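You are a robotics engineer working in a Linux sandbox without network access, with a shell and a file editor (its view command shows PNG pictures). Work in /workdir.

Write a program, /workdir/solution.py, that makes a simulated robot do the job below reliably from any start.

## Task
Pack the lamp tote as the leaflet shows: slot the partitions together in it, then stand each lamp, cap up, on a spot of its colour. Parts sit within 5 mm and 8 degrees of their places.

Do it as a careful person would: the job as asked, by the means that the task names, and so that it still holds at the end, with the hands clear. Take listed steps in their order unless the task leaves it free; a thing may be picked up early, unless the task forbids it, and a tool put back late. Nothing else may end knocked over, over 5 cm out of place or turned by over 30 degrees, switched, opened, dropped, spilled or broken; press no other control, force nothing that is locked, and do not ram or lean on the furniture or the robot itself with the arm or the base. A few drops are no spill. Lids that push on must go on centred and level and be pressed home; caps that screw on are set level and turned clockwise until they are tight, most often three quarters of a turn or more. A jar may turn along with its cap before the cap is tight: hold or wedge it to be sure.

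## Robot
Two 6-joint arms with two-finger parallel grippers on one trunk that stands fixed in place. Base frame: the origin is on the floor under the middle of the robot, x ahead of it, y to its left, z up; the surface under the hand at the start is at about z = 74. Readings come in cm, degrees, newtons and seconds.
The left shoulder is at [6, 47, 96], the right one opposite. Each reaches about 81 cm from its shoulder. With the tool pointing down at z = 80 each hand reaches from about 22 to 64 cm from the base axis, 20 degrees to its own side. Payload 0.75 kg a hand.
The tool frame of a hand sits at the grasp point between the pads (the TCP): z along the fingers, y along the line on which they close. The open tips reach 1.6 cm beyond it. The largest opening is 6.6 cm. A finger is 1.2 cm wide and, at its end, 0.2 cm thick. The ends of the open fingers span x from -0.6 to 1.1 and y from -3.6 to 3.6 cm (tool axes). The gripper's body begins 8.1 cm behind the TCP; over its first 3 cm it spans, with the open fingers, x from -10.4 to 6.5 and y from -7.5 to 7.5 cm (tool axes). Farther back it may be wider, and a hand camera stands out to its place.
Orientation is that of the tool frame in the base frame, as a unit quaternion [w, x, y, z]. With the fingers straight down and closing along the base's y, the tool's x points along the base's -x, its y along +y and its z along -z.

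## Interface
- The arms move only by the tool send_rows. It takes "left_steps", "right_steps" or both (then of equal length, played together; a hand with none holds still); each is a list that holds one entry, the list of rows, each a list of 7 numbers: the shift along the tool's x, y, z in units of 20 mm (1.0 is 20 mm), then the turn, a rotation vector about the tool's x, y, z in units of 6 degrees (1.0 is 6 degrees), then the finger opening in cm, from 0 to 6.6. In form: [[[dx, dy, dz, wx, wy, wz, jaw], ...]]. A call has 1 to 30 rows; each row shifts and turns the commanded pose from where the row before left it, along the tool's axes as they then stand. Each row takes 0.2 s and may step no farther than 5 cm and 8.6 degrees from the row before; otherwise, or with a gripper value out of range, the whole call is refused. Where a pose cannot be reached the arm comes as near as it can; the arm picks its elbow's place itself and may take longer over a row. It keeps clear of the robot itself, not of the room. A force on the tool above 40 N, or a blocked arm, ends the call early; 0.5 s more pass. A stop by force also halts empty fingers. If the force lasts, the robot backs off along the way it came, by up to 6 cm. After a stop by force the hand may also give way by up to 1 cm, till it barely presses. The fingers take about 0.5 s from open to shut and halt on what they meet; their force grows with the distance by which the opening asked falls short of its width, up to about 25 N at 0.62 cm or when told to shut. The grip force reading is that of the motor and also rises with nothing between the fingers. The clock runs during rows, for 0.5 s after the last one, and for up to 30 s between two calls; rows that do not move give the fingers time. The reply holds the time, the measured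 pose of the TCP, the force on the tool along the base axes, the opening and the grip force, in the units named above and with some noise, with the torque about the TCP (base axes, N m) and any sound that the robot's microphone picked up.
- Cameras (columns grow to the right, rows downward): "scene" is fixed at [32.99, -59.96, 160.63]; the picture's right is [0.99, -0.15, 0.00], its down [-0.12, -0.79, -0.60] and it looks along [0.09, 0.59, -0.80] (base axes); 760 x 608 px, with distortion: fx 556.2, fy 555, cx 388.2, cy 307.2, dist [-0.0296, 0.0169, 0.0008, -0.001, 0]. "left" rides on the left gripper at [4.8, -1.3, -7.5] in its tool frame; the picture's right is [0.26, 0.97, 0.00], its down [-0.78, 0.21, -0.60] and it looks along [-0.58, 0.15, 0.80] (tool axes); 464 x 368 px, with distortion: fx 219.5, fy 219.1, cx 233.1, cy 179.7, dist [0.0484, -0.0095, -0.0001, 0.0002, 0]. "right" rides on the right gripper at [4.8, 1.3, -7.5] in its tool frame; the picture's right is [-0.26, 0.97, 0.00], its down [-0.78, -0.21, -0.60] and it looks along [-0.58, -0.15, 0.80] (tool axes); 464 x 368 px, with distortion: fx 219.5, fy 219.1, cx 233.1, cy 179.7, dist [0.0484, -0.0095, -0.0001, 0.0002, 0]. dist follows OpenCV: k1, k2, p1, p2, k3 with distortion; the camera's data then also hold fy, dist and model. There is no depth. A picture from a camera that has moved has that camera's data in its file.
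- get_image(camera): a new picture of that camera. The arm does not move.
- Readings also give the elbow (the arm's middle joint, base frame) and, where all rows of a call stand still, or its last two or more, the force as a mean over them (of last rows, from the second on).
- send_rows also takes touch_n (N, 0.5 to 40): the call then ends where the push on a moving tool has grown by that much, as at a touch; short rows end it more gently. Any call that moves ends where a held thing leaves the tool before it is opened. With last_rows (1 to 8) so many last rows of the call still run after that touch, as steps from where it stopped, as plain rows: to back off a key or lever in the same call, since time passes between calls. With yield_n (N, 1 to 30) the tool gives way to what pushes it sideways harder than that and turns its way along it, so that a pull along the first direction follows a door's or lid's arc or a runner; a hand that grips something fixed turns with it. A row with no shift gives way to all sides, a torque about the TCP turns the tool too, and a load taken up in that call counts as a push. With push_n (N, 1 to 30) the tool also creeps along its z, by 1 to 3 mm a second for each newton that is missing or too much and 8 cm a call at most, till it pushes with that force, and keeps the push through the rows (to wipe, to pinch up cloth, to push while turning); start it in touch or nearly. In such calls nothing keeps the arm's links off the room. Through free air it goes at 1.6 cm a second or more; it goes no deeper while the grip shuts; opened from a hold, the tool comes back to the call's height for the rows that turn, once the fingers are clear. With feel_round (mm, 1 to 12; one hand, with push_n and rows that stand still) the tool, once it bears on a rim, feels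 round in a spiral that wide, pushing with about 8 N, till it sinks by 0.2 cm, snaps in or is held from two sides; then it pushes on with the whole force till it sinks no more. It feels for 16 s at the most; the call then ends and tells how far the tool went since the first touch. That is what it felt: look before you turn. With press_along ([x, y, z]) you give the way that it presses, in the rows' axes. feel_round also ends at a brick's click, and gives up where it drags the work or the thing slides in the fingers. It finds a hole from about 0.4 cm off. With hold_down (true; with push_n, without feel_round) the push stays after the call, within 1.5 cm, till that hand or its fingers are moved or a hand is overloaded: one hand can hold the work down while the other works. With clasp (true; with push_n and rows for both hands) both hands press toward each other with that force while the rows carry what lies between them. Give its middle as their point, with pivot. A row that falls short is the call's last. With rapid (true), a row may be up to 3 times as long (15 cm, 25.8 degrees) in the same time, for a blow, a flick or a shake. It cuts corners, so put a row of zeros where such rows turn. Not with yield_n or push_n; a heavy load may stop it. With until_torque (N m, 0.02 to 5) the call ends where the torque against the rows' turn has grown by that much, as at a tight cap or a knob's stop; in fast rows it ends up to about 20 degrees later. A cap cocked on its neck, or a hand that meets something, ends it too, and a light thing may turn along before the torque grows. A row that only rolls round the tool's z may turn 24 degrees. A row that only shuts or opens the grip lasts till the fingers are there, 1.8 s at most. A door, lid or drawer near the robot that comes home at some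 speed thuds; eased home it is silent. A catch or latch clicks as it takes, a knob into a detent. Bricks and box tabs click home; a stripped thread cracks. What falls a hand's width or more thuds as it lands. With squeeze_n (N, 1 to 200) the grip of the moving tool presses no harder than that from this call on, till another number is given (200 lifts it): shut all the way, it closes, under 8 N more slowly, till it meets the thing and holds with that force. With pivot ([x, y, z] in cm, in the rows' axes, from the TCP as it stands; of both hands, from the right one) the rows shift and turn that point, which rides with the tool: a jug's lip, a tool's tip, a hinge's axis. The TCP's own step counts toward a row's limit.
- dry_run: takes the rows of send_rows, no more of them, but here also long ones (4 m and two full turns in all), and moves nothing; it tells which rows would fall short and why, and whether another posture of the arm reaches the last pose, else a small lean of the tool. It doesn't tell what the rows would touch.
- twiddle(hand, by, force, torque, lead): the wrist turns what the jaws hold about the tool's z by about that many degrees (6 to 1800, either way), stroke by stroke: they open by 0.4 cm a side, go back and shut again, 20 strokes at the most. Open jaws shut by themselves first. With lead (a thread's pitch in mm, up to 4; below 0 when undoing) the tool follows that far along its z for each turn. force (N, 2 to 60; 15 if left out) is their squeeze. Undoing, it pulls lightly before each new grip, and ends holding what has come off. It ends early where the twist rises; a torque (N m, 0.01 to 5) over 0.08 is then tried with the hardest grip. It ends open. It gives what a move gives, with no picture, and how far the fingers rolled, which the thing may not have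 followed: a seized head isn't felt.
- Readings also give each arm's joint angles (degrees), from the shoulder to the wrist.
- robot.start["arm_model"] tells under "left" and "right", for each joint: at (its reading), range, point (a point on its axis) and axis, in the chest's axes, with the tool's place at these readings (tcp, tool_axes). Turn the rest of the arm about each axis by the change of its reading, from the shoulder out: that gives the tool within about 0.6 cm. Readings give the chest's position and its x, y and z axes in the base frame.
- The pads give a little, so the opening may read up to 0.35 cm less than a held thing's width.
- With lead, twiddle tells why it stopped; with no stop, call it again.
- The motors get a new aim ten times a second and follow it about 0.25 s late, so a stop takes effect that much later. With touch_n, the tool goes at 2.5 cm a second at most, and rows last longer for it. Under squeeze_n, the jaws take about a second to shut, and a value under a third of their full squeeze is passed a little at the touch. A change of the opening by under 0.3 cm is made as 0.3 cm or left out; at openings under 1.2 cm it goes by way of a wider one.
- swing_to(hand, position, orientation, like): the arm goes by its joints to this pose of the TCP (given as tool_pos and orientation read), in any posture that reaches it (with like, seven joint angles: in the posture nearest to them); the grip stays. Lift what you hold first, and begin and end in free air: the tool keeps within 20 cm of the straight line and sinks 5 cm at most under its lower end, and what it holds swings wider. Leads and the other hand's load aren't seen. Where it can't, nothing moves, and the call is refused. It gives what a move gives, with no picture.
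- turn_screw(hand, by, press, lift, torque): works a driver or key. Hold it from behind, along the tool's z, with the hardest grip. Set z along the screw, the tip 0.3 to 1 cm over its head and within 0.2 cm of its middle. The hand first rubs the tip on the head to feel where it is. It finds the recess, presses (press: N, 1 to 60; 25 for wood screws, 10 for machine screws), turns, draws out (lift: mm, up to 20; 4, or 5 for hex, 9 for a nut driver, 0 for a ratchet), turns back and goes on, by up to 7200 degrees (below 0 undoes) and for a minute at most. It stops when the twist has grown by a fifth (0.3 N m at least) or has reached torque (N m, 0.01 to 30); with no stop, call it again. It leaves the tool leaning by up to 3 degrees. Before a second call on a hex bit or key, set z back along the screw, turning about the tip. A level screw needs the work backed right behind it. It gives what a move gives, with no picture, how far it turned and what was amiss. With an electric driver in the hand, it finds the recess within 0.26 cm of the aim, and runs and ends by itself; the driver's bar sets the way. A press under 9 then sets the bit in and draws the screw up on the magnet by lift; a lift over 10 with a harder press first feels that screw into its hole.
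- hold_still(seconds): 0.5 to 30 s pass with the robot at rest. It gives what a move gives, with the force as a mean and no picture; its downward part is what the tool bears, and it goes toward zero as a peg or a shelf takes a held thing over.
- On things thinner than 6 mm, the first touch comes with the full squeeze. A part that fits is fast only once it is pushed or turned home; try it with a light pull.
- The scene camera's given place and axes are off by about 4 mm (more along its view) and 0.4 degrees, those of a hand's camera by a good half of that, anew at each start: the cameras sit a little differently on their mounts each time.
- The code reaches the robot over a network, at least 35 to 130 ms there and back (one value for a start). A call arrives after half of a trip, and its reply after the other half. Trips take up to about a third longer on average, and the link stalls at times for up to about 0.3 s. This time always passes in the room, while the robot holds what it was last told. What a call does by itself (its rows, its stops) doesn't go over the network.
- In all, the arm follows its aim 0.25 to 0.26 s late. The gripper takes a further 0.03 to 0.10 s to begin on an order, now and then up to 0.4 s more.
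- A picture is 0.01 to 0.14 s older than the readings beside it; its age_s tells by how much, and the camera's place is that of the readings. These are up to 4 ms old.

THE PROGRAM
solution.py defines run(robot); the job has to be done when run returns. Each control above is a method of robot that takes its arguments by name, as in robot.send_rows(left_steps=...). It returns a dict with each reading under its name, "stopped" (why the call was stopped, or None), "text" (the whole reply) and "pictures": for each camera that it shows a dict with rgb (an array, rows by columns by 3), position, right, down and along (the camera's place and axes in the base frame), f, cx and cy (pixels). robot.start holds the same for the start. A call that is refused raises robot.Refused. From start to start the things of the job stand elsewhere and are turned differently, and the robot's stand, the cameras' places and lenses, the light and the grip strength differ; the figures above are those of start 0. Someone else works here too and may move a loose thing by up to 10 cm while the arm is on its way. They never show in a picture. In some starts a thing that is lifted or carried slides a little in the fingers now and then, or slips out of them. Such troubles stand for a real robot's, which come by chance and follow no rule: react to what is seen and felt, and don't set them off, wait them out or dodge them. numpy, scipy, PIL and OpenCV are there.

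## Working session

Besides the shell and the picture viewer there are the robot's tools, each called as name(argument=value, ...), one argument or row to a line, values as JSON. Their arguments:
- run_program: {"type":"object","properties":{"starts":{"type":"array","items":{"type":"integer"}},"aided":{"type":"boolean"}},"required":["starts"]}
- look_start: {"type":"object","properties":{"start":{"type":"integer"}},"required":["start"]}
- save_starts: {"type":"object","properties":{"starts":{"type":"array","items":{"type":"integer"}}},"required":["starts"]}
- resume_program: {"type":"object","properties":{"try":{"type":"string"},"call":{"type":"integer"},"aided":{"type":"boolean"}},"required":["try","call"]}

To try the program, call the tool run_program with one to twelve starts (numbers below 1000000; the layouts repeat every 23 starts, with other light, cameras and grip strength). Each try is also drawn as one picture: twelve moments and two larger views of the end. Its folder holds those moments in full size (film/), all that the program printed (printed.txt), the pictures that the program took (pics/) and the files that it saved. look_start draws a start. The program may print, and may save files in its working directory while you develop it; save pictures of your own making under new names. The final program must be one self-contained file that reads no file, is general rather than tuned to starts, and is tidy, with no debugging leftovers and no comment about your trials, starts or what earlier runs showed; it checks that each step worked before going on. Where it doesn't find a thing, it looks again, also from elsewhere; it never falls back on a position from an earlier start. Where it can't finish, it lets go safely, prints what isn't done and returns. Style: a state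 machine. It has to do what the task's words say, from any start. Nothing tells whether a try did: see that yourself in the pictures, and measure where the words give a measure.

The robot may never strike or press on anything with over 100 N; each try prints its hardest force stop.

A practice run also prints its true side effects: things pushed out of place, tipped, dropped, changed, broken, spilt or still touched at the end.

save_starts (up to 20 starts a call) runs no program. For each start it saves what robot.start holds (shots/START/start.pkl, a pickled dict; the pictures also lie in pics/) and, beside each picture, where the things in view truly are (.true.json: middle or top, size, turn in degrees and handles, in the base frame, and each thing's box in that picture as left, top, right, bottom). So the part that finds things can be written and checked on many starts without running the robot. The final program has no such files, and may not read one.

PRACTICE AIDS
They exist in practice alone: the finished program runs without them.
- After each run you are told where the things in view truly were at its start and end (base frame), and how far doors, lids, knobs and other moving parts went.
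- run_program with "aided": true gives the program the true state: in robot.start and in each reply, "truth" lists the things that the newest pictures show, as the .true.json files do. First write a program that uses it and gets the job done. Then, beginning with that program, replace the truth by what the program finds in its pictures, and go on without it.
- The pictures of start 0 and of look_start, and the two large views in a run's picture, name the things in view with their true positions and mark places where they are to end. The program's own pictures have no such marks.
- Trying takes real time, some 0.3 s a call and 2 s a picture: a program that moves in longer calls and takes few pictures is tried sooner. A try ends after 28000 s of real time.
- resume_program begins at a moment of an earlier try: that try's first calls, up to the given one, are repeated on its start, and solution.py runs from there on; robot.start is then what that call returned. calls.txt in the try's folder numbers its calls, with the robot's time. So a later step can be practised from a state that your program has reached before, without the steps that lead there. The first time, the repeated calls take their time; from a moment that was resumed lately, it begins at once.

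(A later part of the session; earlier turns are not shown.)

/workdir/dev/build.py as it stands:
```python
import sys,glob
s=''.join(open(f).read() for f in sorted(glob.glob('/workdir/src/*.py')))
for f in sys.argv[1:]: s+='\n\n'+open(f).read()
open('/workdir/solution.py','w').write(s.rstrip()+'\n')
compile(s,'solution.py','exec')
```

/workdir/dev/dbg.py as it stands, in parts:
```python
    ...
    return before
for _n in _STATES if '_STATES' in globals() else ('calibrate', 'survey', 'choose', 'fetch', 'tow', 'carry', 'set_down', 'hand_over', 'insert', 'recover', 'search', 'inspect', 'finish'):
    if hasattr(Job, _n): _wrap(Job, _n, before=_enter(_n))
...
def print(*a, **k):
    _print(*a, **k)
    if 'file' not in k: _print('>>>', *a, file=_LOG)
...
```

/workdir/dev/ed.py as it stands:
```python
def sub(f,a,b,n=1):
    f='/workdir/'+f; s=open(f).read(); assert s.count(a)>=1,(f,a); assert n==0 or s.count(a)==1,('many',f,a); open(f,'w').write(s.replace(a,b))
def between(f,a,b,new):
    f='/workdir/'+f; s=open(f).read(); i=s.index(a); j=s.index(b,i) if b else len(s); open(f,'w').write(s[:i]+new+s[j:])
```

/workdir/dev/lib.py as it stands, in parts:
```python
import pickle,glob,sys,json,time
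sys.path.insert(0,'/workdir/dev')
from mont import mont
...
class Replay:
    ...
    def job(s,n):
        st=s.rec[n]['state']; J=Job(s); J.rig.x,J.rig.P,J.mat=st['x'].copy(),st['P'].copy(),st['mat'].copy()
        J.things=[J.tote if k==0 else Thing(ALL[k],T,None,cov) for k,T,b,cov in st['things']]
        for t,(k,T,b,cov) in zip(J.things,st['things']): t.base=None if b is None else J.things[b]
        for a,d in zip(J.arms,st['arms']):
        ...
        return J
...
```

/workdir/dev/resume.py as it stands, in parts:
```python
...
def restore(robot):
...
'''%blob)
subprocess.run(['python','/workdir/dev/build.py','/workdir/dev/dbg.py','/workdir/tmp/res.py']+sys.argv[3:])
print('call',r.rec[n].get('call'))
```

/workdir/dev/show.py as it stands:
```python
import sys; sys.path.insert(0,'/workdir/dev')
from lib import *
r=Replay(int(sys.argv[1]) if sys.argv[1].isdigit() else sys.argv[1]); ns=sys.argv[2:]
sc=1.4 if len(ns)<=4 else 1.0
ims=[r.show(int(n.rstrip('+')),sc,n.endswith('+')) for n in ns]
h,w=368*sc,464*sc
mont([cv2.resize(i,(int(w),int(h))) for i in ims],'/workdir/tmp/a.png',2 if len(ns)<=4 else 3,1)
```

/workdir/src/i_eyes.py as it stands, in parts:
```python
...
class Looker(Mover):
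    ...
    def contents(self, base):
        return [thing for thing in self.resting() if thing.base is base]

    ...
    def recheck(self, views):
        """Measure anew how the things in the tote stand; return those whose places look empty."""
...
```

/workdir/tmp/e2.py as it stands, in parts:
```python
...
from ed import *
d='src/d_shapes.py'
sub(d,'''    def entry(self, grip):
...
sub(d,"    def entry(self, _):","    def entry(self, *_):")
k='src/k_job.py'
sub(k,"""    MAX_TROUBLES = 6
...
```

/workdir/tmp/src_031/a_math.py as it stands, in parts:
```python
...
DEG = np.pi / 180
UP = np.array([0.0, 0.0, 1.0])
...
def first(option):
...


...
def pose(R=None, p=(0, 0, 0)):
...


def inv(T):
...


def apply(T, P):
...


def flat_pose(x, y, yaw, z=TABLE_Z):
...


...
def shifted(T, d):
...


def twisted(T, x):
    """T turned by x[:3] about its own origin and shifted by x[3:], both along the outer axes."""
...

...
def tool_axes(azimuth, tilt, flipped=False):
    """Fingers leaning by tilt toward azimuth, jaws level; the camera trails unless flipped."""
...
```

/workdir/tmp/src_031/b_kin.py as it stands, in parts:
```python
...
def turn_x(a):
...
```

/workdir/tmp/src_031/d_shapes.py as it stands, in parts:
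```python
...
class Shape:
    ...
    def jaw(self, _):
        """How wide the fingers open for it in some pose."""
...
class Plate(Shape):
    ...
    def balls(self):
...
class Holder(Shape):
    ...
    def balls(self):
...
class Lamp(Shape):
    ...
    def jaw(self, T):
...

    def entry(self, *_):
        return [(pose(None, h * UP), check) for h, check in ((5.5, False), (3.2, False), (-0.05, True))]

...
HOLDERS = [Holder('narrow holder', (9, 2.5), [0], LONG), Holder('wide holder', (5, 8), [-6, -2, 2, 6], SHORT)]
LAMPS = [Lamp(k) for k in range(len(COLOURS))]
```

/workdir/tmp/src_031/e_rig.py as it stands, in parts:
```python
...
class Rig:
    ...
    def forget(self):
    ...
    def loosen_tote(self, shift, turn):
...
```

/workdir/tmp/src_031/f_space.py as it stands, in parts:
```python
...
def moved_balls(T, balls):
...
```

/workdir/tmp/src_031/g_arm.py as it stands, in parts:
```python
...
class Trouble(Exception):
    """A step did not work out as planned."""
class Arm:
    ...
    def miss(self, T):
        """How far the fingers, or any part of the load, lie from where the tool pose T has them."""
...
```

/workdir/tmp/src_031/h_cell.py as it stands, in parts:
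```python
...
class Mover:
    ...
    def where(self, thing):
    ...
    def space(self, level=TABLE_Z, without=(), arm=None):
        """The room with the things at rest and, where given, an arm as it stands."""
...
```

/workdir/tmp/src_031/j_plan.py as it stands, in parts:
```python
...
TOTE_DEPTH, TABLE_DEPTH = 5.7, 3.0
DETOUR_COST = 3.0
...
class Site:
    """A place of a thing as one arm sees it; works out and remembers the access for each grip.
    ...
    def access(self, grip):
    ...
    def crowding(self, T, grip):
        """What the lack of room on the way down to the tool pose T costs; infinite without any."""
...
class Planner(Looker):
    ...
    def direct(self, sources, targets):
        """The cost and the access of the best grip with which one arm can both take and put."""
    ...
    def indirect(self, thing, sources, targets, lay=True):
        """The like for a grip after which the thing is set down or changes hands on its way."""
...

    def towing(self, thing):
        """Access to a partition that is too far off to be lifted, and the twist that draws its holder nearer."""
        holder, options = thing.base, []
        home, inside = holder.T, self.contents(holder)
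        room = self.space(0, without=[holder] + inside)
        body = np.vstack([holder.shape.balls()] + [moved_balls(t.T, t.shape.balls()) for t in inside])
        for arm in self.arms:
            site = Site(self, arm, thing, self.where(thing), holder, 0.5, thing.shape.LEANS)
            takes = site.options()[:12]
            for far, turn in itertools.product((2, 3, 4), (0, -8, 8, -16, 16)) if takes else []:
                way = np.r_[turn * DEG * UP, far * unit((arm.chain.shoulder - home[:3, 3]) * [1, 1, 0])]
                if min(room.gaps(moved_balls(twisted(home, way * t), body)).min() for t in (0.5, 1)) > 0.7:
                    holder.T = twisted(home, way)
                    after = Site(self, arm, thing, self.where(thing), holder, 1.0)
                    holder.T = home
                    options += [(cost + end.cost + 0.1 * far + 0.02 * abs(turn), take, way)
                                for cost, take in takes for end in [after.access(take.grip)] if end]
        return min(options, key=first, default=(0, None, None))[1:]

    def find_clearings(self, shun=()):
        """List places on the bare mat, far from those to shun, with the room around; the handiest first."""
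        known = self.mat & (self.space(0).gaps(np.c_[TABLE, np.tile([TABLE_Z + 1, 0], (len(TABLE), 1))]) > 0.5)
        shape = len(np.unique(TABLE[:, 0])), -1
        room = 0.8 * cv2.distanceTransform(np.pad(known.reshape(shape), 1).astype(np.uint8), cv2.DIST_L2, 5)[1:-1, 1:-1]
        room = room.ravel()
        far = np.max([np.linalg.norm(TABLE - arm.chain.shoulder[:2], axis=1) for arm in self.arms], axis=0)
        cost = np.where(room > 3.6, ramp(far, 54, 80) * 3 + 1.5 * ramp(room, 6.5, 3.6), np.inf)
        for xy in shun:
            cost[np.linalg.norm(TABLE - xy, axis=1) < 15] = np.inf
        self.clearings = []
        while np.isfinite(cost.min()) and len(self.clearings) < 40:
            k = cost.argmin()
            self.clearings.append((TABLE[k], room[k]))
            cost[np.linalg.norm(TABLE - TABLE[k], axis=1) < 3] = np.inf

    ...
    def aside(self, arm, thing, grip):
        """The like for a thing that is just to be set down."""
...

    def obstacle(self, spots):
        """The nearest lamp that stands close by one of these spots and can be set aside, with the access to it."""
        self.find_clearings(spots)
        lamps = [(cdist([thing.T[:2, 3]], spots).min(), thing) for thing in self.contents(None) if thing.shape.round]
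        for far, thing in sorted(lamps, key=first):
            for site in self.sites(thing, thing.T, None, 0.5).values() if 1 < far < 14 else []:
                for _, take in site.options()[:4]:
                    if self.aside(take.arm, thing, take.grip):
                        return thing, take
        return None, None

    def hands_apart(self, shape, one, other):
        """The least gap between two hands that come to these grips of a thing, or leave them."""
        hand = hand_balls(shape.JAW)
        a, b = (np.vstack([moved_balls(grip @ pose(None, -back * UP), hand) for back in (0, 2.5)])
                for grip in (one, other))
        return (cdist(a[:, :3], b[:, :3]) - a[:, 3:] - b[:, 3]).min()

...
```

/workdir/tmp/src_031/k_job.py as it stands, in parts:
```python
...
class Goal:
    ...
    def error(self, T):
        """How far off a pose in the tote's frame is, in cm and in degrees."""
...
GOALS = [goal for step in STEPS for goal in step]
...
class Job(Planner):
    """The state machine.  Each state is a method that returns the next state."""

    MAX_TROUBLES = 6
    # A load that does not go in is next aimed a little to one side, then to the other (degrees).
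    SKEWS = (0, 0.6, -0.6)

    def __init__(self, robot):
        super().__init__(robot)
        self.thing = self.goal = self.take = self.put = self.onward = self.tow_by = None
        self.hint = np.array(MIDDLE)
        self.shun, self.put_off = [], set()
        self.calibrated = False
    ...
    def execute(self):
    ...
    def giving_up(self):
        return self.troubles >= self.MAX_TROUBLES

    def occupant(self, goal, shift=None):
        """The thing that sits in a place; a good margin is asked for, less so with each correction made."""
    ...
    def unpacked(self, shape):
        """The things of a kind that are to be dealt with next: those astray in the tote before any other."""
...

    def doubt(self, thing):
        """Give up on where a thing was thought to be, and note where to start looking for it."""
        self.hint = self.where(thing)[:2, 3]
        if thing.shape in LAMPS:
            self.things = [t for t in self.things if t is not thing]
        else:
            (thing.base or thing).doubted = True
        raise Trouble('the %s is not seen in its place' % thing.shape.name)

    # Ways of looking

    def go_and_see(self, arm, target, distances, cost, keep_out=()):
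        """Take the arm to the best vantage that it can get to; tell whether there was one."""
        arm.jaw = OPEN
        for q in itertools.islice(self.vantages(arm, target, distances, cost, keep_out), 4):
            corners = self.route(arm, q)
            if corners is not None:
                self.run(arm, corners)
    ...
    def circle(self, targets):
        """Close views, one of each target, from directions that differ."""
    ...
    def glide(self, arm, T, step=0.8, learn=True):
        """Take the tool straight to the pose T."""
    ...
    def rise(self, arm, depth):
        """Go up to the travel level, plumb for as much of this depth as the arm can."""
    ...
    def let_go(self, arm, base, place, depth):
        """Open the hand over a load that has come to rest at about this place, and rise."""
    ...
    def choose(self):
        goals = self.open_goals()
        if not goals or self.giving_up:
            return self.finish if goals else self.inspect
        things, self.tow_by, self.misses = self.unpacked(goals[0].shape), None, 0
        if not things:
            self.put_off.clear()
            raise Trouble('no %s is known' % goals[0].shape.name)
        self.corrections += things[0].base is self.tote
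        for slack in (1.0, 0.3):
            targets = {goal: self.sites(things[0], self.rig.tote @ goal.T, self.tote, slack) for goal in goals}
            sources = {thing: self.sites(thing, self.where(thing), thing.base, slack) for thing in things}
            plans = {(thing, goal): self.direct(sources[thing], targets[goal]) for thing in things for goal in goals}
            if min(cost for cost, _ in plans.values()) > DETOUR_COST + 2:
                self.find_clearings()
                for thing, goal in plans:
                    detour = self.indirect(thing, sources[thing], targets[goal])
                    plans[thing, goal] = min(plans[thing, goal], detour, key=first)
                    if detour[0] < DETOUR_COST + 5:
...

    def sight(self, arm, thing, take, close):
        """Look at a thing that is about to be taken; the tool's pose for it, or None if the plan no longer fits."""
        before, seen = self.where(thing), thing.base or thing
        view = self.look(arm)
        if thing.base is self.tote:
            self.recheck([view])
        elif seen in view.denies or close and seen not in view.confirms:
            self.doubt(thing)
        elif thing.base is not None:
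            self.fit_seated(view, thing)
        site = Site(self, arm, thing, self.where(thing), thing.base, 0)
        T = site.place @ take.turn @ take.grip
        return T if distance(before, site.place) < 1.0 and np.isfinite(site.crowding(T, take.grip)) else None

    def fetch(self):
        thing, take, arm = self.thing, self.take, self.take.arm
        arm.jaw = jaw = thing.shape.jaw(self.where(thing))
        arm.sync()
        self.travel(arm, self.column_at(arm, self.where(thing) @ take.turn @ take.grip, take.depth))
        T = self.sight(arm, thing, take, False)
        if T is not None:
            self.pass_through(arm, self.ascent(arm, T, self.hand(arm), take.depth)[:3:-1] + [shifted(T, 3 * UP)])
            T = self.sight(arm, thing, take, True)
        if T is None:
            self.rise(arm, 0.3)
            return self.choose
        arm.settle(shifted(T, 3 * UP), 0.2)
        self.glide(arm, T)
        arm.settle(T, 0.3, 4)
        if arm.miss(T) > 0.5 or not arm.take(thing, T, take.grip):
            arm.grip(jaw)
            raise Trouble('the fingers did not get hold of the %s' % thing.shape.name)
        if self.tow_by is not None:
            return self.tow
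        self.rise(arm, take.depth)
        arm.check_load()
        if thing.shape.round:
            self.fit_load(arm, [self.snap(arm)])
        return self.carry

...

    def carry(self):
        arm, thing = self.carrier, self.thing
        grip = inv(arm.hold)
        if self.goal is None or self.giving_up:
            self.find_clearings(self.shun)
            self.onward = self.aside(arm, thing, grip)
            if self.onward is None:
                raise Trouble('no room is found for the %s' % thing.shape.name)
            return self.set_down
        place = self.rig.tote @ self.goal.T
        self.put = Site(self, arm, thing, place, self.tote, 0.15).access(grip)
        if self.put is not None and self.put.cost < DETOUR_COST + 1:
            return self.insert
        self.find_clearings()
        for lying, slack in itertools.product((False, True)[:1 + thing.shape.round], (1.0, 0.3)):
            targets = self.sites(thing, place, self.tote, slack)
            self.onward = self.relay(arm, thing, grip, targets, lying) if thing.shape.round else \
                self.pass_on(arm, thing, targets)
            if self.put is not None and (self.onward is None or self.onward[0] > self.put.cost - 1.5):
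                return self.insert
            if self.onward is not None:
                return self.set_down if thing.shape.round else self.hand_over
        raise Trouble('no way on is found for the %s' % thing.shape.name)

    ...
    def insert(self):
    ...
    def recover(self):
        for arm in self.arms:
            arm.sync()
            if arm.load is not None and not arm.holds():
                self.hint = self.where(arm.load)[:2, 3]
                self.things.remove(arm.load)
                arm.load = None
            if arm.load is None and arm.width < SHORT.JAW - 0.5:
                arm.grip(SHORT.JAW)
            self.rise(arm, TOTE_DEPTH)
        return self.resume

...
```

View /workdir/tmp/a.png

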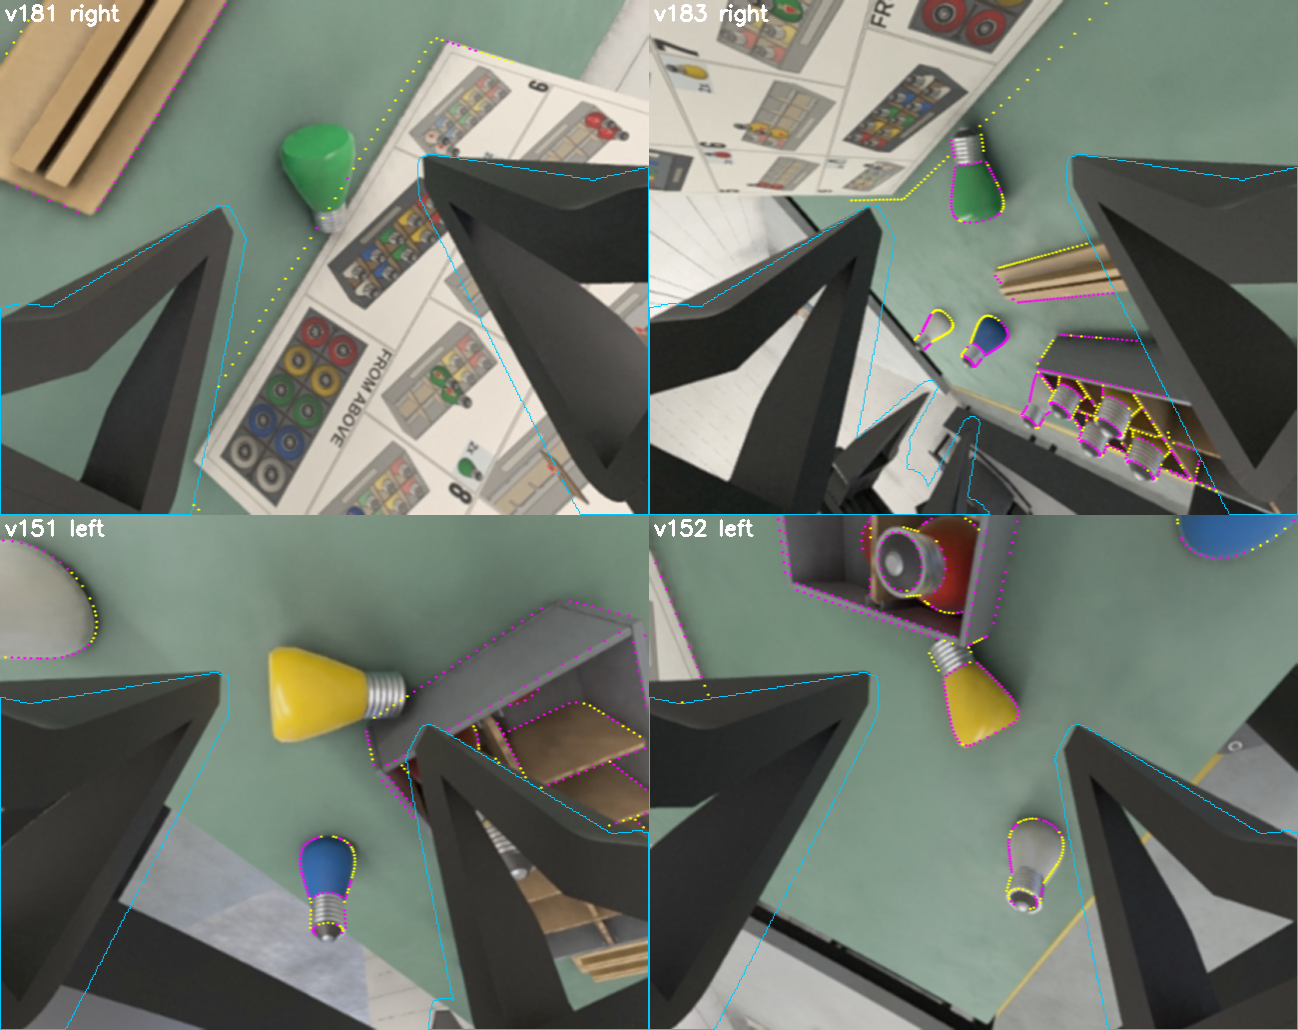

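```bash
cd /workdir && cat > tmp/p.py <<'E'
import sys; sys.path.insert(0,'/workdir/dev')
from ed import *
sub('src/d_shapes.py','''    def entry(self, *_):
        return [(pose(None, h * UP), check) for h, check in ((5.5''','''    def sweeps(self, T):
        """Tool poses from which the open fingers can sweep it along where it lies, each with the shift that does so.

        They draw it back by the neck, push it on by the face, or roll it aside with one tip behind the cap.
        """
        level = flat_pose(*T[:2, 3], np.arctan2(T[1, 2], T[0, 2]))
        ways = [((4.9, 0, 1.0), 0, (-5.5, 0, 0)), ((-2.0, 0, 1.8), 0, (7.5, 0, 0))]
        ways += [((5.3, -1.15 * side, 2.0), side, (0, 4.5 * side, 0)) for side in (-1, 1)]
        for (tip, side, shift), tilt, lean, flipped in itertools.product(
                ways, range(-45, 46, 15), (-20, 0, 20), (0, 1)):
            R = turn_x(lean * DEG) @ tool_axes(0, tilt * DEG, flipped)
            middle = tip + R[:, 1] * np.sign(R[1, 1]) * side * self.jaw(T) / 2
            yield level @ pose(R, middle - 1.6 * R[:, 2]), level[:3, :3] @ shift

    def entry(self, *_):
        return [(pose(None, h * UP), check) for h, check in ((5.5''')
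sub('src/j_plan.py','''    def find_clearings(self, shun=()):''','''    def sweeping(self, thing):
        """The like for a fallen lamp whose cap lies too near something to be gripped: the fingers sweep it clear."""
        room, options = self.space(0, without=[thing]), []
        sites = [Site(self, arm, thing, thing.T, None, 0.2, [np.eye(4)]) for arm in self.arms]
        for T, way in thing.shape.sweeps(thing.T):
            gaps = np.array([room.gaps(moved_balls(shifted(thing.T, way * t), thing.shape.balls())) for t in (0.5, 1)])
            grip = inv(thing.T) @ T
            for site in sites if gaps.min() > -0.2 else []:
                take = site.access(grip)
                if take and all(np.isfinite(site.crowding(shifted(T, way * t), grip)) for t in (0.3, 0.6, 1)):
                    options.append((take.cost - 3 * min(gaps[-1, -1], 2.5), take, np.r_[0, 0, 0, way]))
        return min(options, key=first, default=(0, None, None))[1:]

    def find_clearings(self, shun=()):''')
between('src/j_plan.py','    def obstacle(self, spots):','    def hands_apart','''    def obstacles(self, spots):
        """The lamps on the table that stand close by one of these spots, the nearest first."""
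        lamps = [(cdist([thing.T[:2, 3]], spots).min(), thing) for thing in self.contents(None) if thing.shape.round]
        return [thing for far, thing in sorted(lamps, key=first) if 1 < far < 14]

    def removal(self, lamps, shun):
        """The first of these lamps that can be set aside, far from the spots to shun, with the access to it."""
        self.find_clearings(shun)
        for thing in lamps:
            for site in self.sites(thing, self.where(thing), thing.base, 0.3).values():
                for _, take in site.options()[:4]:
                    if self.aside(take.arm, thing, take.grip):
                        return thing, take
        return None, None

''')
sub('src/j_plan.py','''    def towing(self, thing):''','''    def best_move(self, things, goals):
        """Which thing to take to which place next, and the access to it; that is None if no grip serves."""
        for slack in (1.0, 0.3):
            targets = {goal: self.sites(things[0], self.rig.tote @ goal.T, self.tote, slack) for goal in goals}
            sources = {thing: self.sites(thing, self.where(thing), thing.base, slack) for thing in things}
            plans = {(thing, goal): self.direct(sources[thing], targets[goal]) for thing in things for goal in goals}
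            if min(cost for cost, _ in plans.values()) > DETOUR_COST + 2:
                self.find_clearings()
                for thing, goal in plans:
                    detour = self.indirect(thing, sources[thing], targets[goal])
                    plans[thing, goal] = min(plans[thing, goal], detour, key=first)
                    if detour[0] < DETOUR_COST + 5:
                        break

            def total(pair):
                rest = [min(plans[later][0], 8) for later in plans if not set(later) & set(pair)]
                return plans[pair][0] + 1.05 * min(rest, default=0)

            best = min(plans, key=total)
            if plans[best][1] is not None:
                break
        return (*best, plans[best][1])

    def towing(self, thing):''')
between('src/k_job.py','        for slack in (1.0, 0.3):\n            targets = {goal','    def sight(','''        strays = [lamp for shape in LAMPS if shape is not goals[0].shape
                  for lamp in self.unpacked(shape) if lamp.base is self.tote]
        if strays:
            self.shun, self.goal = [], None
            self.thing, self.take = self.removal(strays, self.shun)
            if self.take is not None:
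                return self.fetch
        self.thing, self.goal, self.take = self.best_move(things, goals)
        return self.make_room if self.take is None else self.fetch

    def make_room(self):
        things = self.unpacked(self.goal.shape)
        for self.thing in things:
            if self.thing.base is not None and self.thing.base.shape in HOLDERS:
                self.take, self.tow_by = self.towing(self.thing)
            elif self.thing.base is None and self.thing.T[2, 2] < 0:
                self.take, self.tow_by = self.sweeping(self.thing)
            if self.take is not None:
                return self.fetch
        self.shun = [T[:2, 3] for T in [self.where(things[0]), self.rig.tote @ self.goal.T]]
        self.goal, (self.thing, self.take) = None, self.removal(self.obstacles(self.shun), self.shun)
        if self.take is None:
            raise Trouble('no grip is found for the %s' % things[0].shape.name)
        self.troubles += 0.5
        return self.fetch

''')
sub('src/k_job.py','''        if arm.miss(T) > 0.5 or not arm.take(thing, T, take.grip):
            arm.grip(jaw)
            raise Trouble('the fingers did not get hold of the %s' % thing.shape.name)
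        if self.tow_by is not None:
            return self.tow
''','''        if thing.shape.round and self.tow_by is not None:
            return self.sweep
        if arm.miss(T) > 0.5 or not arm.take(thing, T, take.grip):
            arm.grip(jaw)
            if thing.shape.round:
                self.forget(thing)
            raise Trouble('the fingers did not get hold of the %s' % thing.shape.name)
        if self.tow_by is not None:
            return self.tow
        if thing.base is self.tote and not thing.shape.round and self.goal.error(thing.T)[0] < 1.0:
            return self.straighten
''')
sub('src/k_job.py','''    def carry(self):''','''    def sweep(self):
        arm, thing = self.take.arm, self.thing
        self.glide(arm, twisted(thing.T @ self.take.grip, self.tow_by), 0.4, False)
        self.rise(arm, TABLE_DEPTH)
        thing.T = twisted(thing.T, self.tow_by)
        self.forget(thing)
        self.troubles += 0.5
        return self.search

    def straighten(self):
        arm, thing = self.carrier, self.thing
        local = max((self.goal.T @ turn for turn in thing.shape.TURNS), key=lambda T: T[:3, 0] @ thing.T[:3, 0])
        self.glide(arm, self.rig.tote @ local @ inv(arm.hold), 0.4, False)
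        self.let_go(arm, self.tote, self.rig.tote @ local, TOTE_DEPTH)
        self.rig.loosen_tote(0.2, 1.0)
        self.recheck(self.circle([apply(self.where(thing), 4 * UP)] * 2))
        return self.choose

    def carry(self):''')
between('src/k_job.py','    def doubt(self, thing):','    # Ways of looking','''    def forget(self, thing):
        """Strike a thing off the list, and note where to start looking for it."""
        self.hint = self.where(thing)[:2, 3]
        self.things = [t for t in self.things if t is not thing]

    def doubt(self, thing):
        """Give up on where a thing was thought to be."""
        if thing.shape in LAMPS:
            self.forget(thing)
        else:
            self.hint, (thing.base or thing).doubted = self.where(thing)[:2, 3], True
        raise Trouble('the %s is not seen in its place' % thing.shape.name)

''')
sub('src/k_job.py','''                self.hint = self.where(arm.load)[:2, 3]
                self.things.remove(arm.load)
''','''                self.forget(arm.load)
''')
sub('src/k_job.py','''        if thing.base is self.tote:
            self.recheck([view])
        elif seen in''','''        if thing.base is self.tote:
            if thing in self.recheck([view]) and thing.shape.round:
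                self.doubt(thing)
        elif seen in''')
sub('src/k_job.py','    MAX_TROUBLES = 6\n','    MAX_TROUBLES, MAX_CORRECTIONS = 6, 15\n')
sub('src/k_job.py','return self.troubles >= self.MAX_TROUBLES\n','return self.troubles >= self.MAX_TROUBLES or self.corrections > self.MAX_CORRECTIONS\n')
sub('dev/dbg.py',"'fetch', 'tow',","'make_room', 'fetch', 'tow', 'sweep', 'straighten',")
E
python tmp/p.py && grep -n "def turn_x" -A2 src/*.py; cat > tmp/t2.py <<'E'
import sys; sys.path.insert(0,'/workdir/dev')
from lib import *
for run,n in (('032_start3016',158),('032_start3016',148),('033_start3023',192),('033_start3024',157)):
  r=Replay(run); J=r.job(n)
  for th in J.things:
    if th.shape.round and th.base is None and th.T[2,2]<0.9:
        t=time.time(); take,way=J.sweeping(th); print(run,th.T[:3,3],th.T[:3,2],time.time()-t)
        if take: G=th.T@take.grip; print('  ',take.arm.side,take.cost,way,G[:3,3],G[:3,2],G[:3,1])
E
python tmp/t2.py; tail -75 runs/033_start3027/log.txt | head -5; grep -n ">>>" runs/033_start3027/log.txt runs/033_start3028/log.txt | cut -c1-170
```

```text
src/b_kin.py:7:def turn_x(a):
src/b_kin.py-8-    c, s = np.cos(a), np.sin(a)
src/b_kin.py-9-    return np.array([[1, 0, 0], [0, c, -s], [0, s, c]])
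032_start3016 [53.279 15.948 76.722] [-0.977 -0.114 -0.181] 0.22644639015197754
   left 6.251558900693804 [ 0.    0.    0.   -0.52  4.47  0.  ] [48.697 16.39  76.704] [-0.462 -0.352 -0.814] [-0.109  0.933 -0.342]
032_start3016 [53.137 15.899 76.687] [-0.978 -0.116 -0.173] 0.18703699111938477
   left 7.412469863435829 [ 0.     0.     0.    -0.529  4.469  0.   ] [48.555 16.332 76.704] [-0.462 -0.353 -0.814] [ 0.11  -0.933  0.342]
033_start3023 [64.256 -0.395 76.658] [ 0.883 -0.427 -0.197] 0.06166887283325195
033_start3024 [41.273  3.898 76.705] [ 0.75  -0.642 -0.16 ] 0.5435898303985596
   left 0.5508500311433031 [0.    0.    0.    2.925 3.42  0.   ] [45.083  1.429 77.386] [ 0.38  -0.325 -0.866] [0.65 0.76 0.  ]
RECOVER t=1548 call=654 cpu=152
CARRY t=1556 call=658 cpu=152
INSERT t=1556 call=658 cpu=152 right x -3.0 z 3.5 tilt 0 flip 0 lean 0 cost 0.05
   v210 left tote True 112/144 [ 0.03  0.03  0.46  0.26  0.24 -0.01] jumps 0 est-true [-0.16  0.22  0.  ] dyaw 0.2 tilt 0.0/0
   v211 right tote True 69/87 [-0.02  0.    0.01 -0.02  0.03  0.  ] jumps 0 est-true [-0.17  0.25  0.  ] dyaw 0.2 tilt 0.0/0
runs/033_start3027/log.txt:195:>>> Trouble in insert: the right arm was stopped: TEST DROP
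runs/033_start3027/log.txt:241:>>> Trouble in insert: the left arm was stopped: TEST DROP
runs/033_start3027/log.txt:273:>>> Trouble in fetch: the red lamp is not seen in its place
runs/033_start3027/log.txt:395:>>> Trouble in insert: the left arm was stopped: TEST DROP
runs/033_start3027/log.txt:441:>>> Trouble in set_down: the left arm was stopped: TEST DROP
runs/033_start3027/log.txt:506:>>> Trouble in insert: the right arm was stopped: TEST DROP
runs/033_start3027/log.txt:581:>>> Trouble in insert: the short partition does not go in
runs/033_start3027/log.txt:593:>>> Trouble in insert: the short partition does not go in
runs/033_start3027/log.txt:605:>>> Trouble in insert: the short partition does not go in
runs/033_start3027/log.txt:617:>>> Trouble in insert: the short partition does not go in
runs/033_start3027/log.txt:620:>>> Trouble in carry: no way on is found for the short partition
runs/033_start3027/log.txt:623:>>> Trouble in carry: no way on is found for the short partition
runs/033_start3027/log.txt:636:>>> Not done: short partition, green lamp, blue lamp, blue lamp, white lamp, white lamp
runs/033_start3027/log.txt:637:>>> calls 729 pics 224 clock 1694.1 cpu 159
runs/033_start3028/log.txt:193:>>> Trouble in insert: the left arm was stopped: TEST DROP
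runs/033_start3028/log.txt:239:>>> Trouble in set_down: the right arm was stopped: TEST DROP
runs/033_start3028/log.txt:285:>>> Trouble in insert: the left arm was stopped: TEST DROP
runs/033_start3028/log.txt:314:>>> Trouble in insert: the tote is not seen in its place
runs/033_start3028/log.txt:389:>>> Trouble in fetch: the fingers did not get hold of the yellow lamp
runs/033_start3028/log.txt:403:>>> Trouble in fetch: the fingers did not get hold of the yellow lamp
runs/033_start3028/log.txt:417:>>> Trouble in fetch: the fingers did not get hold of the yellow lamp
runs/033_start3028/log.txt:431:>>> Trouble in fetch: the fingers did not get hold of the yellow lamp
runs/033_start3028/log.txt:432:>>> GIVEUP yellow lamp view 155
runs/033_start3028/log.txt:451:>>> Trouble in fetch: the fingers did not get hold of the yellow lamp
runs/033_start3028/log.txt:465:>>> Trouble in fetch: the fingers did not get hold of the yellow lamp
runs/033_start3028/log.txt:479:>>> Trouble in fetch: the fingers did not get hold of the yellow lamp
runs/033_start3028/log.txt:493:>>> Trouble in fetch: the fingers did not get hold of the yellow lamp
runs/033_start3028/log.txt:494:>>> GIVEUP yellow lamp view 164
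runs/033_start3028/log.txt:508:>>> Trouble in insert: the right arm was stopped: TEST DROP
runs/033_start3028/log.txt:534:>>> Trouble in insert: the green lamp does not go in
runs/033_start3028/log.txt:550:>>> Traceback (most recent call last):
runs/033_start3028/log.txt:572:>>> calls 601 pics 182 clock 1299.0 cpu 123
```

```bash
cd /workdir && cat > dev/go1.py <<'E'
def run(robot):
    J = restore(robot); J.calibrated = True
    todo = lambda: sum(J.occupant(g) is None for g in GOALS)
    n0 = todo(); print('open', n0)
    choose = Job.choose
    def ch(J):
        if todo() < n0 - _EXTRA: print('one more done'); return None
        return choose(J)
    ch.__name__ = 'choose'
    Job.choose = ch
    J.calibrate = J.recover
    try: J.execute()
    except Exception:
        import traceback; print(traceback.format_exc())
_EXTRA = 0
E
python dev/resume.py 032_start3016 148 dev/go1.py; grep -n -B2 -A2 "^ *447\b" runs/032_start3016/calls.txt | cut -c1-150; sed -n 500,580p runs/033_start3027/log.txt | cut -c1-190
```

```text
call 447
445-445 963.1 s send_rows
446-446 963.2 s get_image
447:447 963.2 s get_image
448-448 966.7 s swing_to
449-449 971.7 s send_rows
   settle 0.08 -> 0.08 in 0
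   settle 0.09 -> 0.09 in 0
   grip right (0, 24) width 2.48 force 23.5
   v[179] load True 57/59 slid [-0.36 -0.06  0.06  0.05  0.05  0.  ] w 2.48 est-true [-0.01  0.16  0.01] dyaw 0.0 tilt 0.4/0
CARRY t=1344 call=569 cpu=135
INSERT t=1344 call=569 cpu=135 right x -0.0 z 6.2 tilt 10 flip 0 lean 0 cost 0.18
>>> Trouble in insert: the right arm was stopped: TEST DROP
RECOVER t=1354 call=571 cpu=135
SEARCH t=1360 call=575 cpu=135
   v180 right tote True 222/262 [ 0.01 -0.02  0.06  0.08 -0.02  0.01] jumps 0 est-true [-0.17  0.24  0.  ] dyaw 0.6 tilt 0.0/0
   v180 confirms ['leafle', 'narrow', 'green ', 'blue l'] missing ['green lamp']
   v181 left tote None 0/0
   v182 left tote True 190/203 [-0.02  0.02 -0.18  0.01  0.02 -0.  ] jumps 0 est-true [-0.17  0.24  0.  ] dyaw 0.6 tilt 0.0/0
   v183 left tote None 5/6
   v[181, 182, 183] add_lamp green lamp 2 False est-true [ 3.77 18.27 -0.55] dyaw 0.0 tilt 0.0/36
   v184 confirms ['leafle', 'narrow', 'white ', 'wide h', 'white '] missing ['green lamp']
   v185 right tote True 199/233 [-0.01  0.   -0.    0.02 -0.03 -0.  ] jumps 0 est-true [-0.16  0.23  0.  ] dyaw 0.6 tilt 0.0/0
   v185 confirms ['leafle', 'narrow', 'green ', 'blue l'] missing ['green lamp']
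   v186 left tote True 235/246 [-0.01 -0.04 -0.12  0.01 -0.03 -0.01] jumps 0 est-true [-0.16  0.23  0.  ] dyaw 0.5 tilt 0.0/0
   v186 confirms ['green ', 'blue l', 'white '] missing ['green lamp']
   v187 right tote True 156/202 [ 0.    0.01 -0.11  0.03 -0.04 -0.  ] jumps 0 est-true [-0.16  0.22  0.  ] dyaw 0.5 tilt 0.0/0
   v187 confirms ['leafle', 'green ', 'blue l'] missing ['green lamp']
   v188 left tote None 14/20
   v189 left tote None 0/0
   v190 left tote True 179/192 [ 0.01  0.01 -0.06  0.03  0.07 -0.01] jumps 0 est-true [-0.15  0.23  0.  ] dyaw 0.5 tilt 0.0/0
   v[188, 189, 190] add_lamp green lamp 1 False est-true [ 3.79 18.26 -0.55] dyaw 0.0 tilt 0.0/36
   v191 right tote True 117/153 [ 0.02 -0.02  0.13 -0.03  0.01  0.02] jumps 0 est-true [-0.16  0.23  0.  ] dyaw 0.5 tilt 0.0/0
   v191 confirms ['leafle', 'blue l'] missing ['green lamp']
   v192 right tote True 160/197 [-0.   -0.04 -0.03  0.    0.01  0.  ] jumps 0 est-true [-0.16  0.23  0.  ] dyaw 0.5 tilt 0.0/0
   v193 right tote True 261/308 [-0.03  0.01 -0.07 -0.    0.01 -0.02] jumps 0 est-true [-0.16  0.23  0.  ] dyaw 0.5 tilt 0.0/0
   v194 right tote True 201/229 [-0.01  0.   -0.11  0.06  0.04 -0.01] jumps 0 est-true [-0.16  0.23  0.  ] dyaw 0.5 tilt 0.0/0
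   v[192, 193, 194] add_lamp green lamp 2 True est-true [-0.12  0.19 -0.09] dyaw 0.0 tilt 34.1/36
CHOOSE t=1441 call=606 cpu=144
FETCH t=1441 call=606 cpu=145 green lamp [37.8  -3.96 75.53] right x 0.0 z 6.2 tilt 20 flip 1 lean 0 cost 0.69 goal [ 0.   -2.85]
   v195 right tote True 122/150 [ 0.   -0.02  0.04  0.02  0.01 -0.  ] jumps 0 est-true [-0.16  0.23  0.  ] dyaw 0.5 tilt 0.0/0
   v195 confirms ['green ', 'blue l'] missing []
   packed lo 0.14/0.9 ye 0.12/0.1 sh 0.11/0.5 sh 0.14/0.6 sh 0.23/0.3 sh 0.37/14.6 re 0.10/0.2 re 0.07/0.1 ye 0.09/0.0 gr 11.48/34.1
   v196 right tote True 122/147 [-0.01 -0.   -0.03  0.    0.04 -0.  ] jumps 0 est-true [-0.16  0.23  0.  ] dyaw 0.5 tilt 0.0/0
   v196 confirms ['green ', 'blue l'] missing []
   packed lo 0.20/0.9 ye 0.12/0.1 sh 0.11/0.5 sh 0.14/0.6 sh 0.28/0.5 sh 0.37/14.6 re 0.10/0.2 re 0.07/0.1 ye 0.09/0.0 gr 11.48/34.1
   settle 0.09 -> 0.09 in 0
   settle 0.10 -> 0.10 in 0
   grip right (0, 24) width 2.48 force 23.0
   v[197] load True 26/32 slid [ 0.06 -0.88  0.02 -0.02 -0.   -0.05] w 2.48 est-true [-0.05  0.24  0.02] dyaw 0.0 tilt 35.2/36
CARRY t=1460 call=615 cpu=146
INSERT t=1460 call=615 cpu=146 right x 0.1 z 6.2 tilt 21 flip 1 lean 0 cost 0.54
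   v198 left tote True 115/168 [-0.01 -0.02 -0.12 -0.06 -0.16 -0.01] jumps 0 est-true [-0.16  0.23  0.  ] dyaw 0.5 tilt 0.0/0
   v199 right tote True 126/132 [-0.01  0.   -0.07 -0.02 -0.02 -0.  ] jumps 0 est-true [-0.16  0.23  0.  ] dyaw 0.5 tilt 0.0/0
   v[198, 199] load True 73/89 slid [ 0.05  0.22  0.01 -0.03  0.01  0.07] w 2.48 est-true [-0.22  0.23 -0.08] dyaw 0.0 tilt 0.5/2
   settle 0.69 -> 0.11 in 2
   lower True off [ 0.21 -0.01 -0.32 -0.13  0.2  -0.35] F [3.1, 5.4, 1.4]
   lower True off [ 0.07 -0.05 -0.13 -0.03  0.09 -0.  ] F [4.4, 3.9, 4.2]
   v200 left tote True 106/161 [-0.   -0.04 -0.07 -0.06 -0.03 -0.  ] jumps 0 est-true [-0.21  0.22  0.  ] dyaw 0.5 tilt 0.0/0
   v201 right tote None 42/44
   v[200, 201] load True 25/47 slid [-0.07  0.16 -0.03  0.07  0.01 -0.07] w 2.46 est-true [-0.28  0.25  0.01] dyaw 0.0 tilt 0.2/2
   grip right (3.8000000000000003,) width 3.76 force 0.1
   v202 left tote True 114/175 [-0.01 -0.03 -0.05 -0.01 -0.04 -0.  ] jumps 0 est-true [-0.22  0.19  0.  ] dyaw 0.4 tilt 0.0/0
   v203 right tote True 144/153 [-0.04  0.03  0.    0.04  0.06 -0.  ] jumps 0 est-true [-0.19  0.24  0.  ] dyaw 0.4 tilt 0.0/0
   packed lo 0.15/1.0 ye 0.12/0.1 sh 0.24/0.3 sh 0.18/0.8 sh 0.20/2.2 sh 0.31/18.9 re 0.07/0.2 re 0.07/0.1 ye 0.04/0.1 gr 0.14/0.1
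CHOOSE t=1499 call=633 cpu=149
FETCH t=1499 call=633 cpu=149 short partition [40.14 -2.07 74.62] right x -3.0 z 3.5 tilt 0 flip 0 lean 0 cost 0.10 goal [8.55 0.  ]
   v204 right tote True 91/99 [ 0.   -0.    0.1   0.01  0.    0.  ] jumps 0 est-true [-0.19  0.24  0.  ] dyaw 0.5 tilt 0.0/0
   v204 confirms [] missing []
   packed lo 0.18/0.9 ye 0.12/0.1 sh 0.24/0.3 sh 0.18/0.8 sh 0.21/3.0 sh 0.27/18.7 re 0.07/0.2 re 0.07/0.1 ye 0.04/0.1 gr 0.18/0.1
   v205 right tote True 77/82 [-0.02 -0.02 -0.11  0.   -0.02  0.01] jumps 0 est-true [-0.19  0.24  0.  ] dyaw 0.4 tilt 0.0/0
   v205 confirms [] missing []
   packed lo 0.16/0.8 ye 0.12/0.1 sh 0.24/0.3 sh 0.18/0.8 sh 0.17/3.0 sh 0.27/18.8 re 0.07/0.2 re 0.07/0.1 ye 0.04/0.1 gr 0.18/0.1
   settle 0.23 -> 0.10 in 1
   settle 0.09 -> 0.09 in 0
   grip right (0, 200) width 0.18 force 29.2
CARRY t=1519 call=642 cpu=150
INSERT t=1519 call=642 cpu=150 right x -3.0 z 3.5 tilt 0 flip 0 lean 0 cost 0.05
   v206 left tote False 14/241
   v207 right tote True 72/102 [-0.01  0.    0.01  0.03  0.05 -0.  ] jumps 0 est-true [-0.18  0.25  0.  ] dyaw 0.4 tilt 0.0/0
   v[206, 207] load False 21/85 slid [ 0.  0.  0. -0.  0.  0.] w 0.18 est-true [-0.09  0.23  0.22] dyaw 0.4 tilt 0.1/2
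   settle 0.10 -> 0.10 in 0
   lower True off [ 0.38 -0.34  0.03  0.06  0.12 -0.07] F [1.9, 1.7, 6.6]
   v208 left tote False 43/139
   v209 right tote True 65/71 [-0.01 -0.    0.33  0.09  0.07 -0.  ] jumps 0 est-true [-0.21  0.21  0.  ] dyaw 0.7 tilt 0.0/0
   v[208, 209] load False 39/108 slid [ 0.  0.  0. -0.  0.  0.] w 0.2 est-true [-0.11  0.13  0.14] dyaw 0.5 tilt 0.5/3
   lower False off [ 0.69 -0.84 -0.16  0.31  0.25  0.57] F [-4.9, -7.1, 10.1]
```

resume_program(
  try="032_start3016",
  call=447,
  aided=true,
)

```text
start 3016: the program ran to its end; ended at 1183 s after 88 calls; force stops 0; side effects: none; picture: runs/034_start3016/film.png
truly, at the start (base frame, cm): grey lamp tote middle [47.5, -1.1, 76.7], turned -96.0 degrees; long partition middle [62.5, 1.1, 77.3], turned -77.0 degrees; short partition middle [47.0, -21.1, 77.3], turned 14.0 degrees; short partition middle [48.0, -25.0, 77.3], turned 14.0 degrees; short partition middle [48.9, -28.9, 77.3], turned 14.0 degrees; short partition middle [49.9, -32.8, 77.3], turned 14.0 degrees; red reflector lamp middle [33.9, 9.6, 77.8], turned 141.0 degrees; red reflector lamp middle [64.6, -20.5, 77.8], turned 151.0 degrees; yellow reflector lamp middle [48.3, 37.0, 77.8], turned 132.0 degrees; yellow reflector lamp middle [51.1, 22.4, 77.8], turned -83.0 degrees; green reflector lamp middle [50.4, -42.0, 77.8], turned 151.0 degrees; green reflector lamp middle [36.3, 34.5, 77.8], turned 81.0 degrees; blue reflector lamp middle [58.9, 37.4, 77.8], turned -96.0 degrees; blue reflector lamp middle [33.6, -13.4, 77.8], turned 114.0 degrees; white reflector lamp middle [60.2, 27.4, 77.8], turned -95.0 degrees; white reflector lamp middle [41.7, 18.9, 77.8], turned 92.0 degrees
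truly, at the end (base frame, cm): grey lamp tote middle [47.5, -1.1, 76.7], turned -96.0 degrees; long partition middle [47.5, -1.0, 76.9], turned -96.0 degrees; short partition middle [47.8, 1.8, 76.9], turned -6.0 degrees; short partition middle [46.6, -9.6, 76.9], turned -5.0 degrees; short partition middle [47.2, -3.9, 76.9], turned -6.0 degrees; short partition middle [48.4, 7.4, 76.9], turned -5.0 degrees; red reflector lamp middle [45.9, 10.5, 78.2], turned 130.0 degrees; yellow reflector lamp middle [45.2, 4.9, 78.2], turned 95.0 degrees; yellow reflector lamp middle [50.9, 4.4, 78.2], turned -131.0 degrees; green reflector lamp middle [50.4, -1.4, 78.2], turned 130.0 degrees; green reflector lamp middle [44.8, -1.0, 78.2], turned 105.0 degrees; blue reflector lamp middle [49.7, -7.1, 78.2], turned -95.0 degrees; blue reflector lamp middle [44.1, -6.6, 78.2], turned 107.0 degrees; white reflector lamp middle [60.2, 27.4, 77.8], turned -95.0 degrees; narrow partition holder middle [62.5, 1.1, 75.1], turned -78.0 degrees; wide partition holder middle [48.4, -26.7, 75.1], turned 14.0 degrees
open 3
one more done
Not done: white lamp, white lamp
```

```bash
cd /workdir && head -60 runs/034_start3016/log.txt | cut -c1-190; python dev/show.py 034_start3016 1 2 3 4
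```

```text
>>> open 3
RECOVER t=964 call=1 cpu=1
CHOOSE t=970 call=5 cpu=1
MAKE_ROOM t=970 call=5 cpu=3
FETCH t=970 call=5 cpu=3 blue lamp [53.14 15.9  76.69] left x -0.2 z 4.9 tilt 129 flip 0 lean 0 cost 7.41 goal [5.7  2.85]
   v0 left tote None 46/54
   v0 confirms ['white '] missing []
   v1 left tote None 24/27
   v1 confirms ['blue l'] missing []
   settle 0.41 -> 0.13 in 1
   settle 0.40 -> 0.18 in 2
SWEEP t=996 call=15 cpu=3
SEARCH t=1003 call=17 cpu=3
   v2 left tote True 147/153 [-0.06  0.01 -0.11  0.04  0.06  0.  ] jumps 0 est-true [-0.03 -0.02  0.  ] dyaw -0.1 tilt 0.0/0
   v2 confirms ['white ', 'white ', 'narrow'] missing ['blue lamp']
   v3 left tote True 50/58 [-0.01  0.    0.08  0.03  0.    0.  ] jumps 0 est-true [-0.02 -0.01  0.  ] dyaw -0.1 tilt 0.0/0
   v4 left tote True 140/159 [-0.02  0.   -0.15  0.01  0.03  0.  ] jumps 0 est-true [-0.02 -0.01  0.  ] dyaw -0.1 tilt 0.0/0
   v5 left tote True 109/114 [-0.03 -0.    0.1  -0.   -0.04  0.  ] jumps 0 est-true [-0.02 -0.02  0.  ] dyaw -0.1 tilt 0.0/0
   v[3, 4, 5] add_lamp blue lamp 3 True est-true [0.11 0.02 0.06] dyaw 0.0 tilt 99.2/101
CHOOSE t=1026 call=25 cpu=6
FETCH t=1026 call=25 cpu=11 blue lamp [53.89 19.83 76.68] left x -0.4 z 6.1 tilt 105 flip 0 lean 0 cost 0.52 goal [5.7  2.85]
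   v6 left tote True 51/63 [-0.01  0.   -0.04  0.01 -0.02 -0.  ] jumps 0 est-true [-0.02 -0.02  0.  ] dyaw -0.1 tilt 0.0/0
   v6 confirms ['white ', 'blue l'] missing []
   v7 left tote None 22/27
   v7 confirms ['white ', 'blue l'] missing []
   settle 0.09 -> 0.09 in 0
   settle 0.08 -> 0.08 in 0
   grip left (0, 24) width 2.42 force 21.9
   v[8] load True 32/34 slid [0.11 0.34 0.49 0.09 0.03 0.03] w 2.42 est-true [ 0.22 -0.03  0.19] dyaw 0.0 tilt 99.5/101
CARRY t=1051 call=34 cpu=11
SET_DOWN t=1051 call=34 cpu=14
   v9 left tote None 38/39
   v9 confirms [] missing []
   v[9] load True 32/34 slid [ 0.03 -0.06  0.06  0.02 -0.01  0.02] w 2.42 est-true [ 0.01 -0.06  0.25] dyaw 0.0 tilt 100.9/103
   lower True off [-0.02  0.19 -0.23 -0.22 -0.05 -0.16] F [-6.5, 8.8, 4.8]
   grip left (3.32,) width 3.32 force 0.0
   v10 left tote None 36/37
   v10 confirms ['blue l'] missing []
CHOOSE t=1084 call=43 cpu=15
FETCH t=1084 call=43 cpu=16 blue lamp [34.21 -1.06 76.7 ] left x -0.3 z 6.5 tilt 60 flip 0 lean 0 cost 0.72 goal [5.7  2.85]
   v11 left tote None 42/45
   v11 confirms ['blue l'] missing []
   v12 left tote None 24/27
   v12 confirms ['blue l'] missing []
   settle 0.15 -> 0.15 in 0
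   settle 0.08 -> 0.08 in 0
   grip left (0, 24) width 2.45 force 20.0
   v[13] load True 37/40 slid [-0.32  0.67  0.48  0.08  0.03 -0.08] w 2.45 est-true [0.09 0.06 0.26] dyaw 0.0 tilt 101.7/101
CARRY t=1104 call=52 cpu=16
SET_DOWN t=1104 call=52 cpu=17
   v14 left tote True 62/65 [0.   0.   0.05 0.05 0.01 0.  ] jumps 0 est-true [-0.01 -0.02  0.  ] dyaw -0.1 tilt 0.0/0
   v14 confirms [] missing []
   v[14] load True 40/40 slid [-0.08  0.22  0.16 -0.   -0.01  0.03] w 2.45 est-true [0.01 0.17 0.05] dyaw 0.0 tilt 0.5/1
   lower True off [-0.11 -0.18  0.31 -0.04  0.02  0.13] F [-0.9, -0.7, 3.8]
   grip left (3.8000000000000003,) width 3.84 force 0.1
   v15 left tote True 64/96 [ 0.03 -0.01 -0.11 -0.02  0.03 -0.01] jumps 0 est-true [-0.01 -0.02  0.  ] dyaw -0.1 tilt 0.0/0
   v15 confirms ['blue l'] missing []
CHOOSE t=1124 call=60 cpu=18
FETCH t=1124 call=60 cpu=18 blue lamp [34.08  0.39 74.  ] right x 0.0 z 6.2 tilt 10 flip 0 lean 0 cost 0.00 goal [5.7  2.85]
   v16 right tote True 113/128 [-0.02 -0.    0.1  -0.02 -0.09 -0.01] jumps 0 est-true [-0.01 -0.02  0.  ] dyaw -0.1 tilt 0.0/0
```

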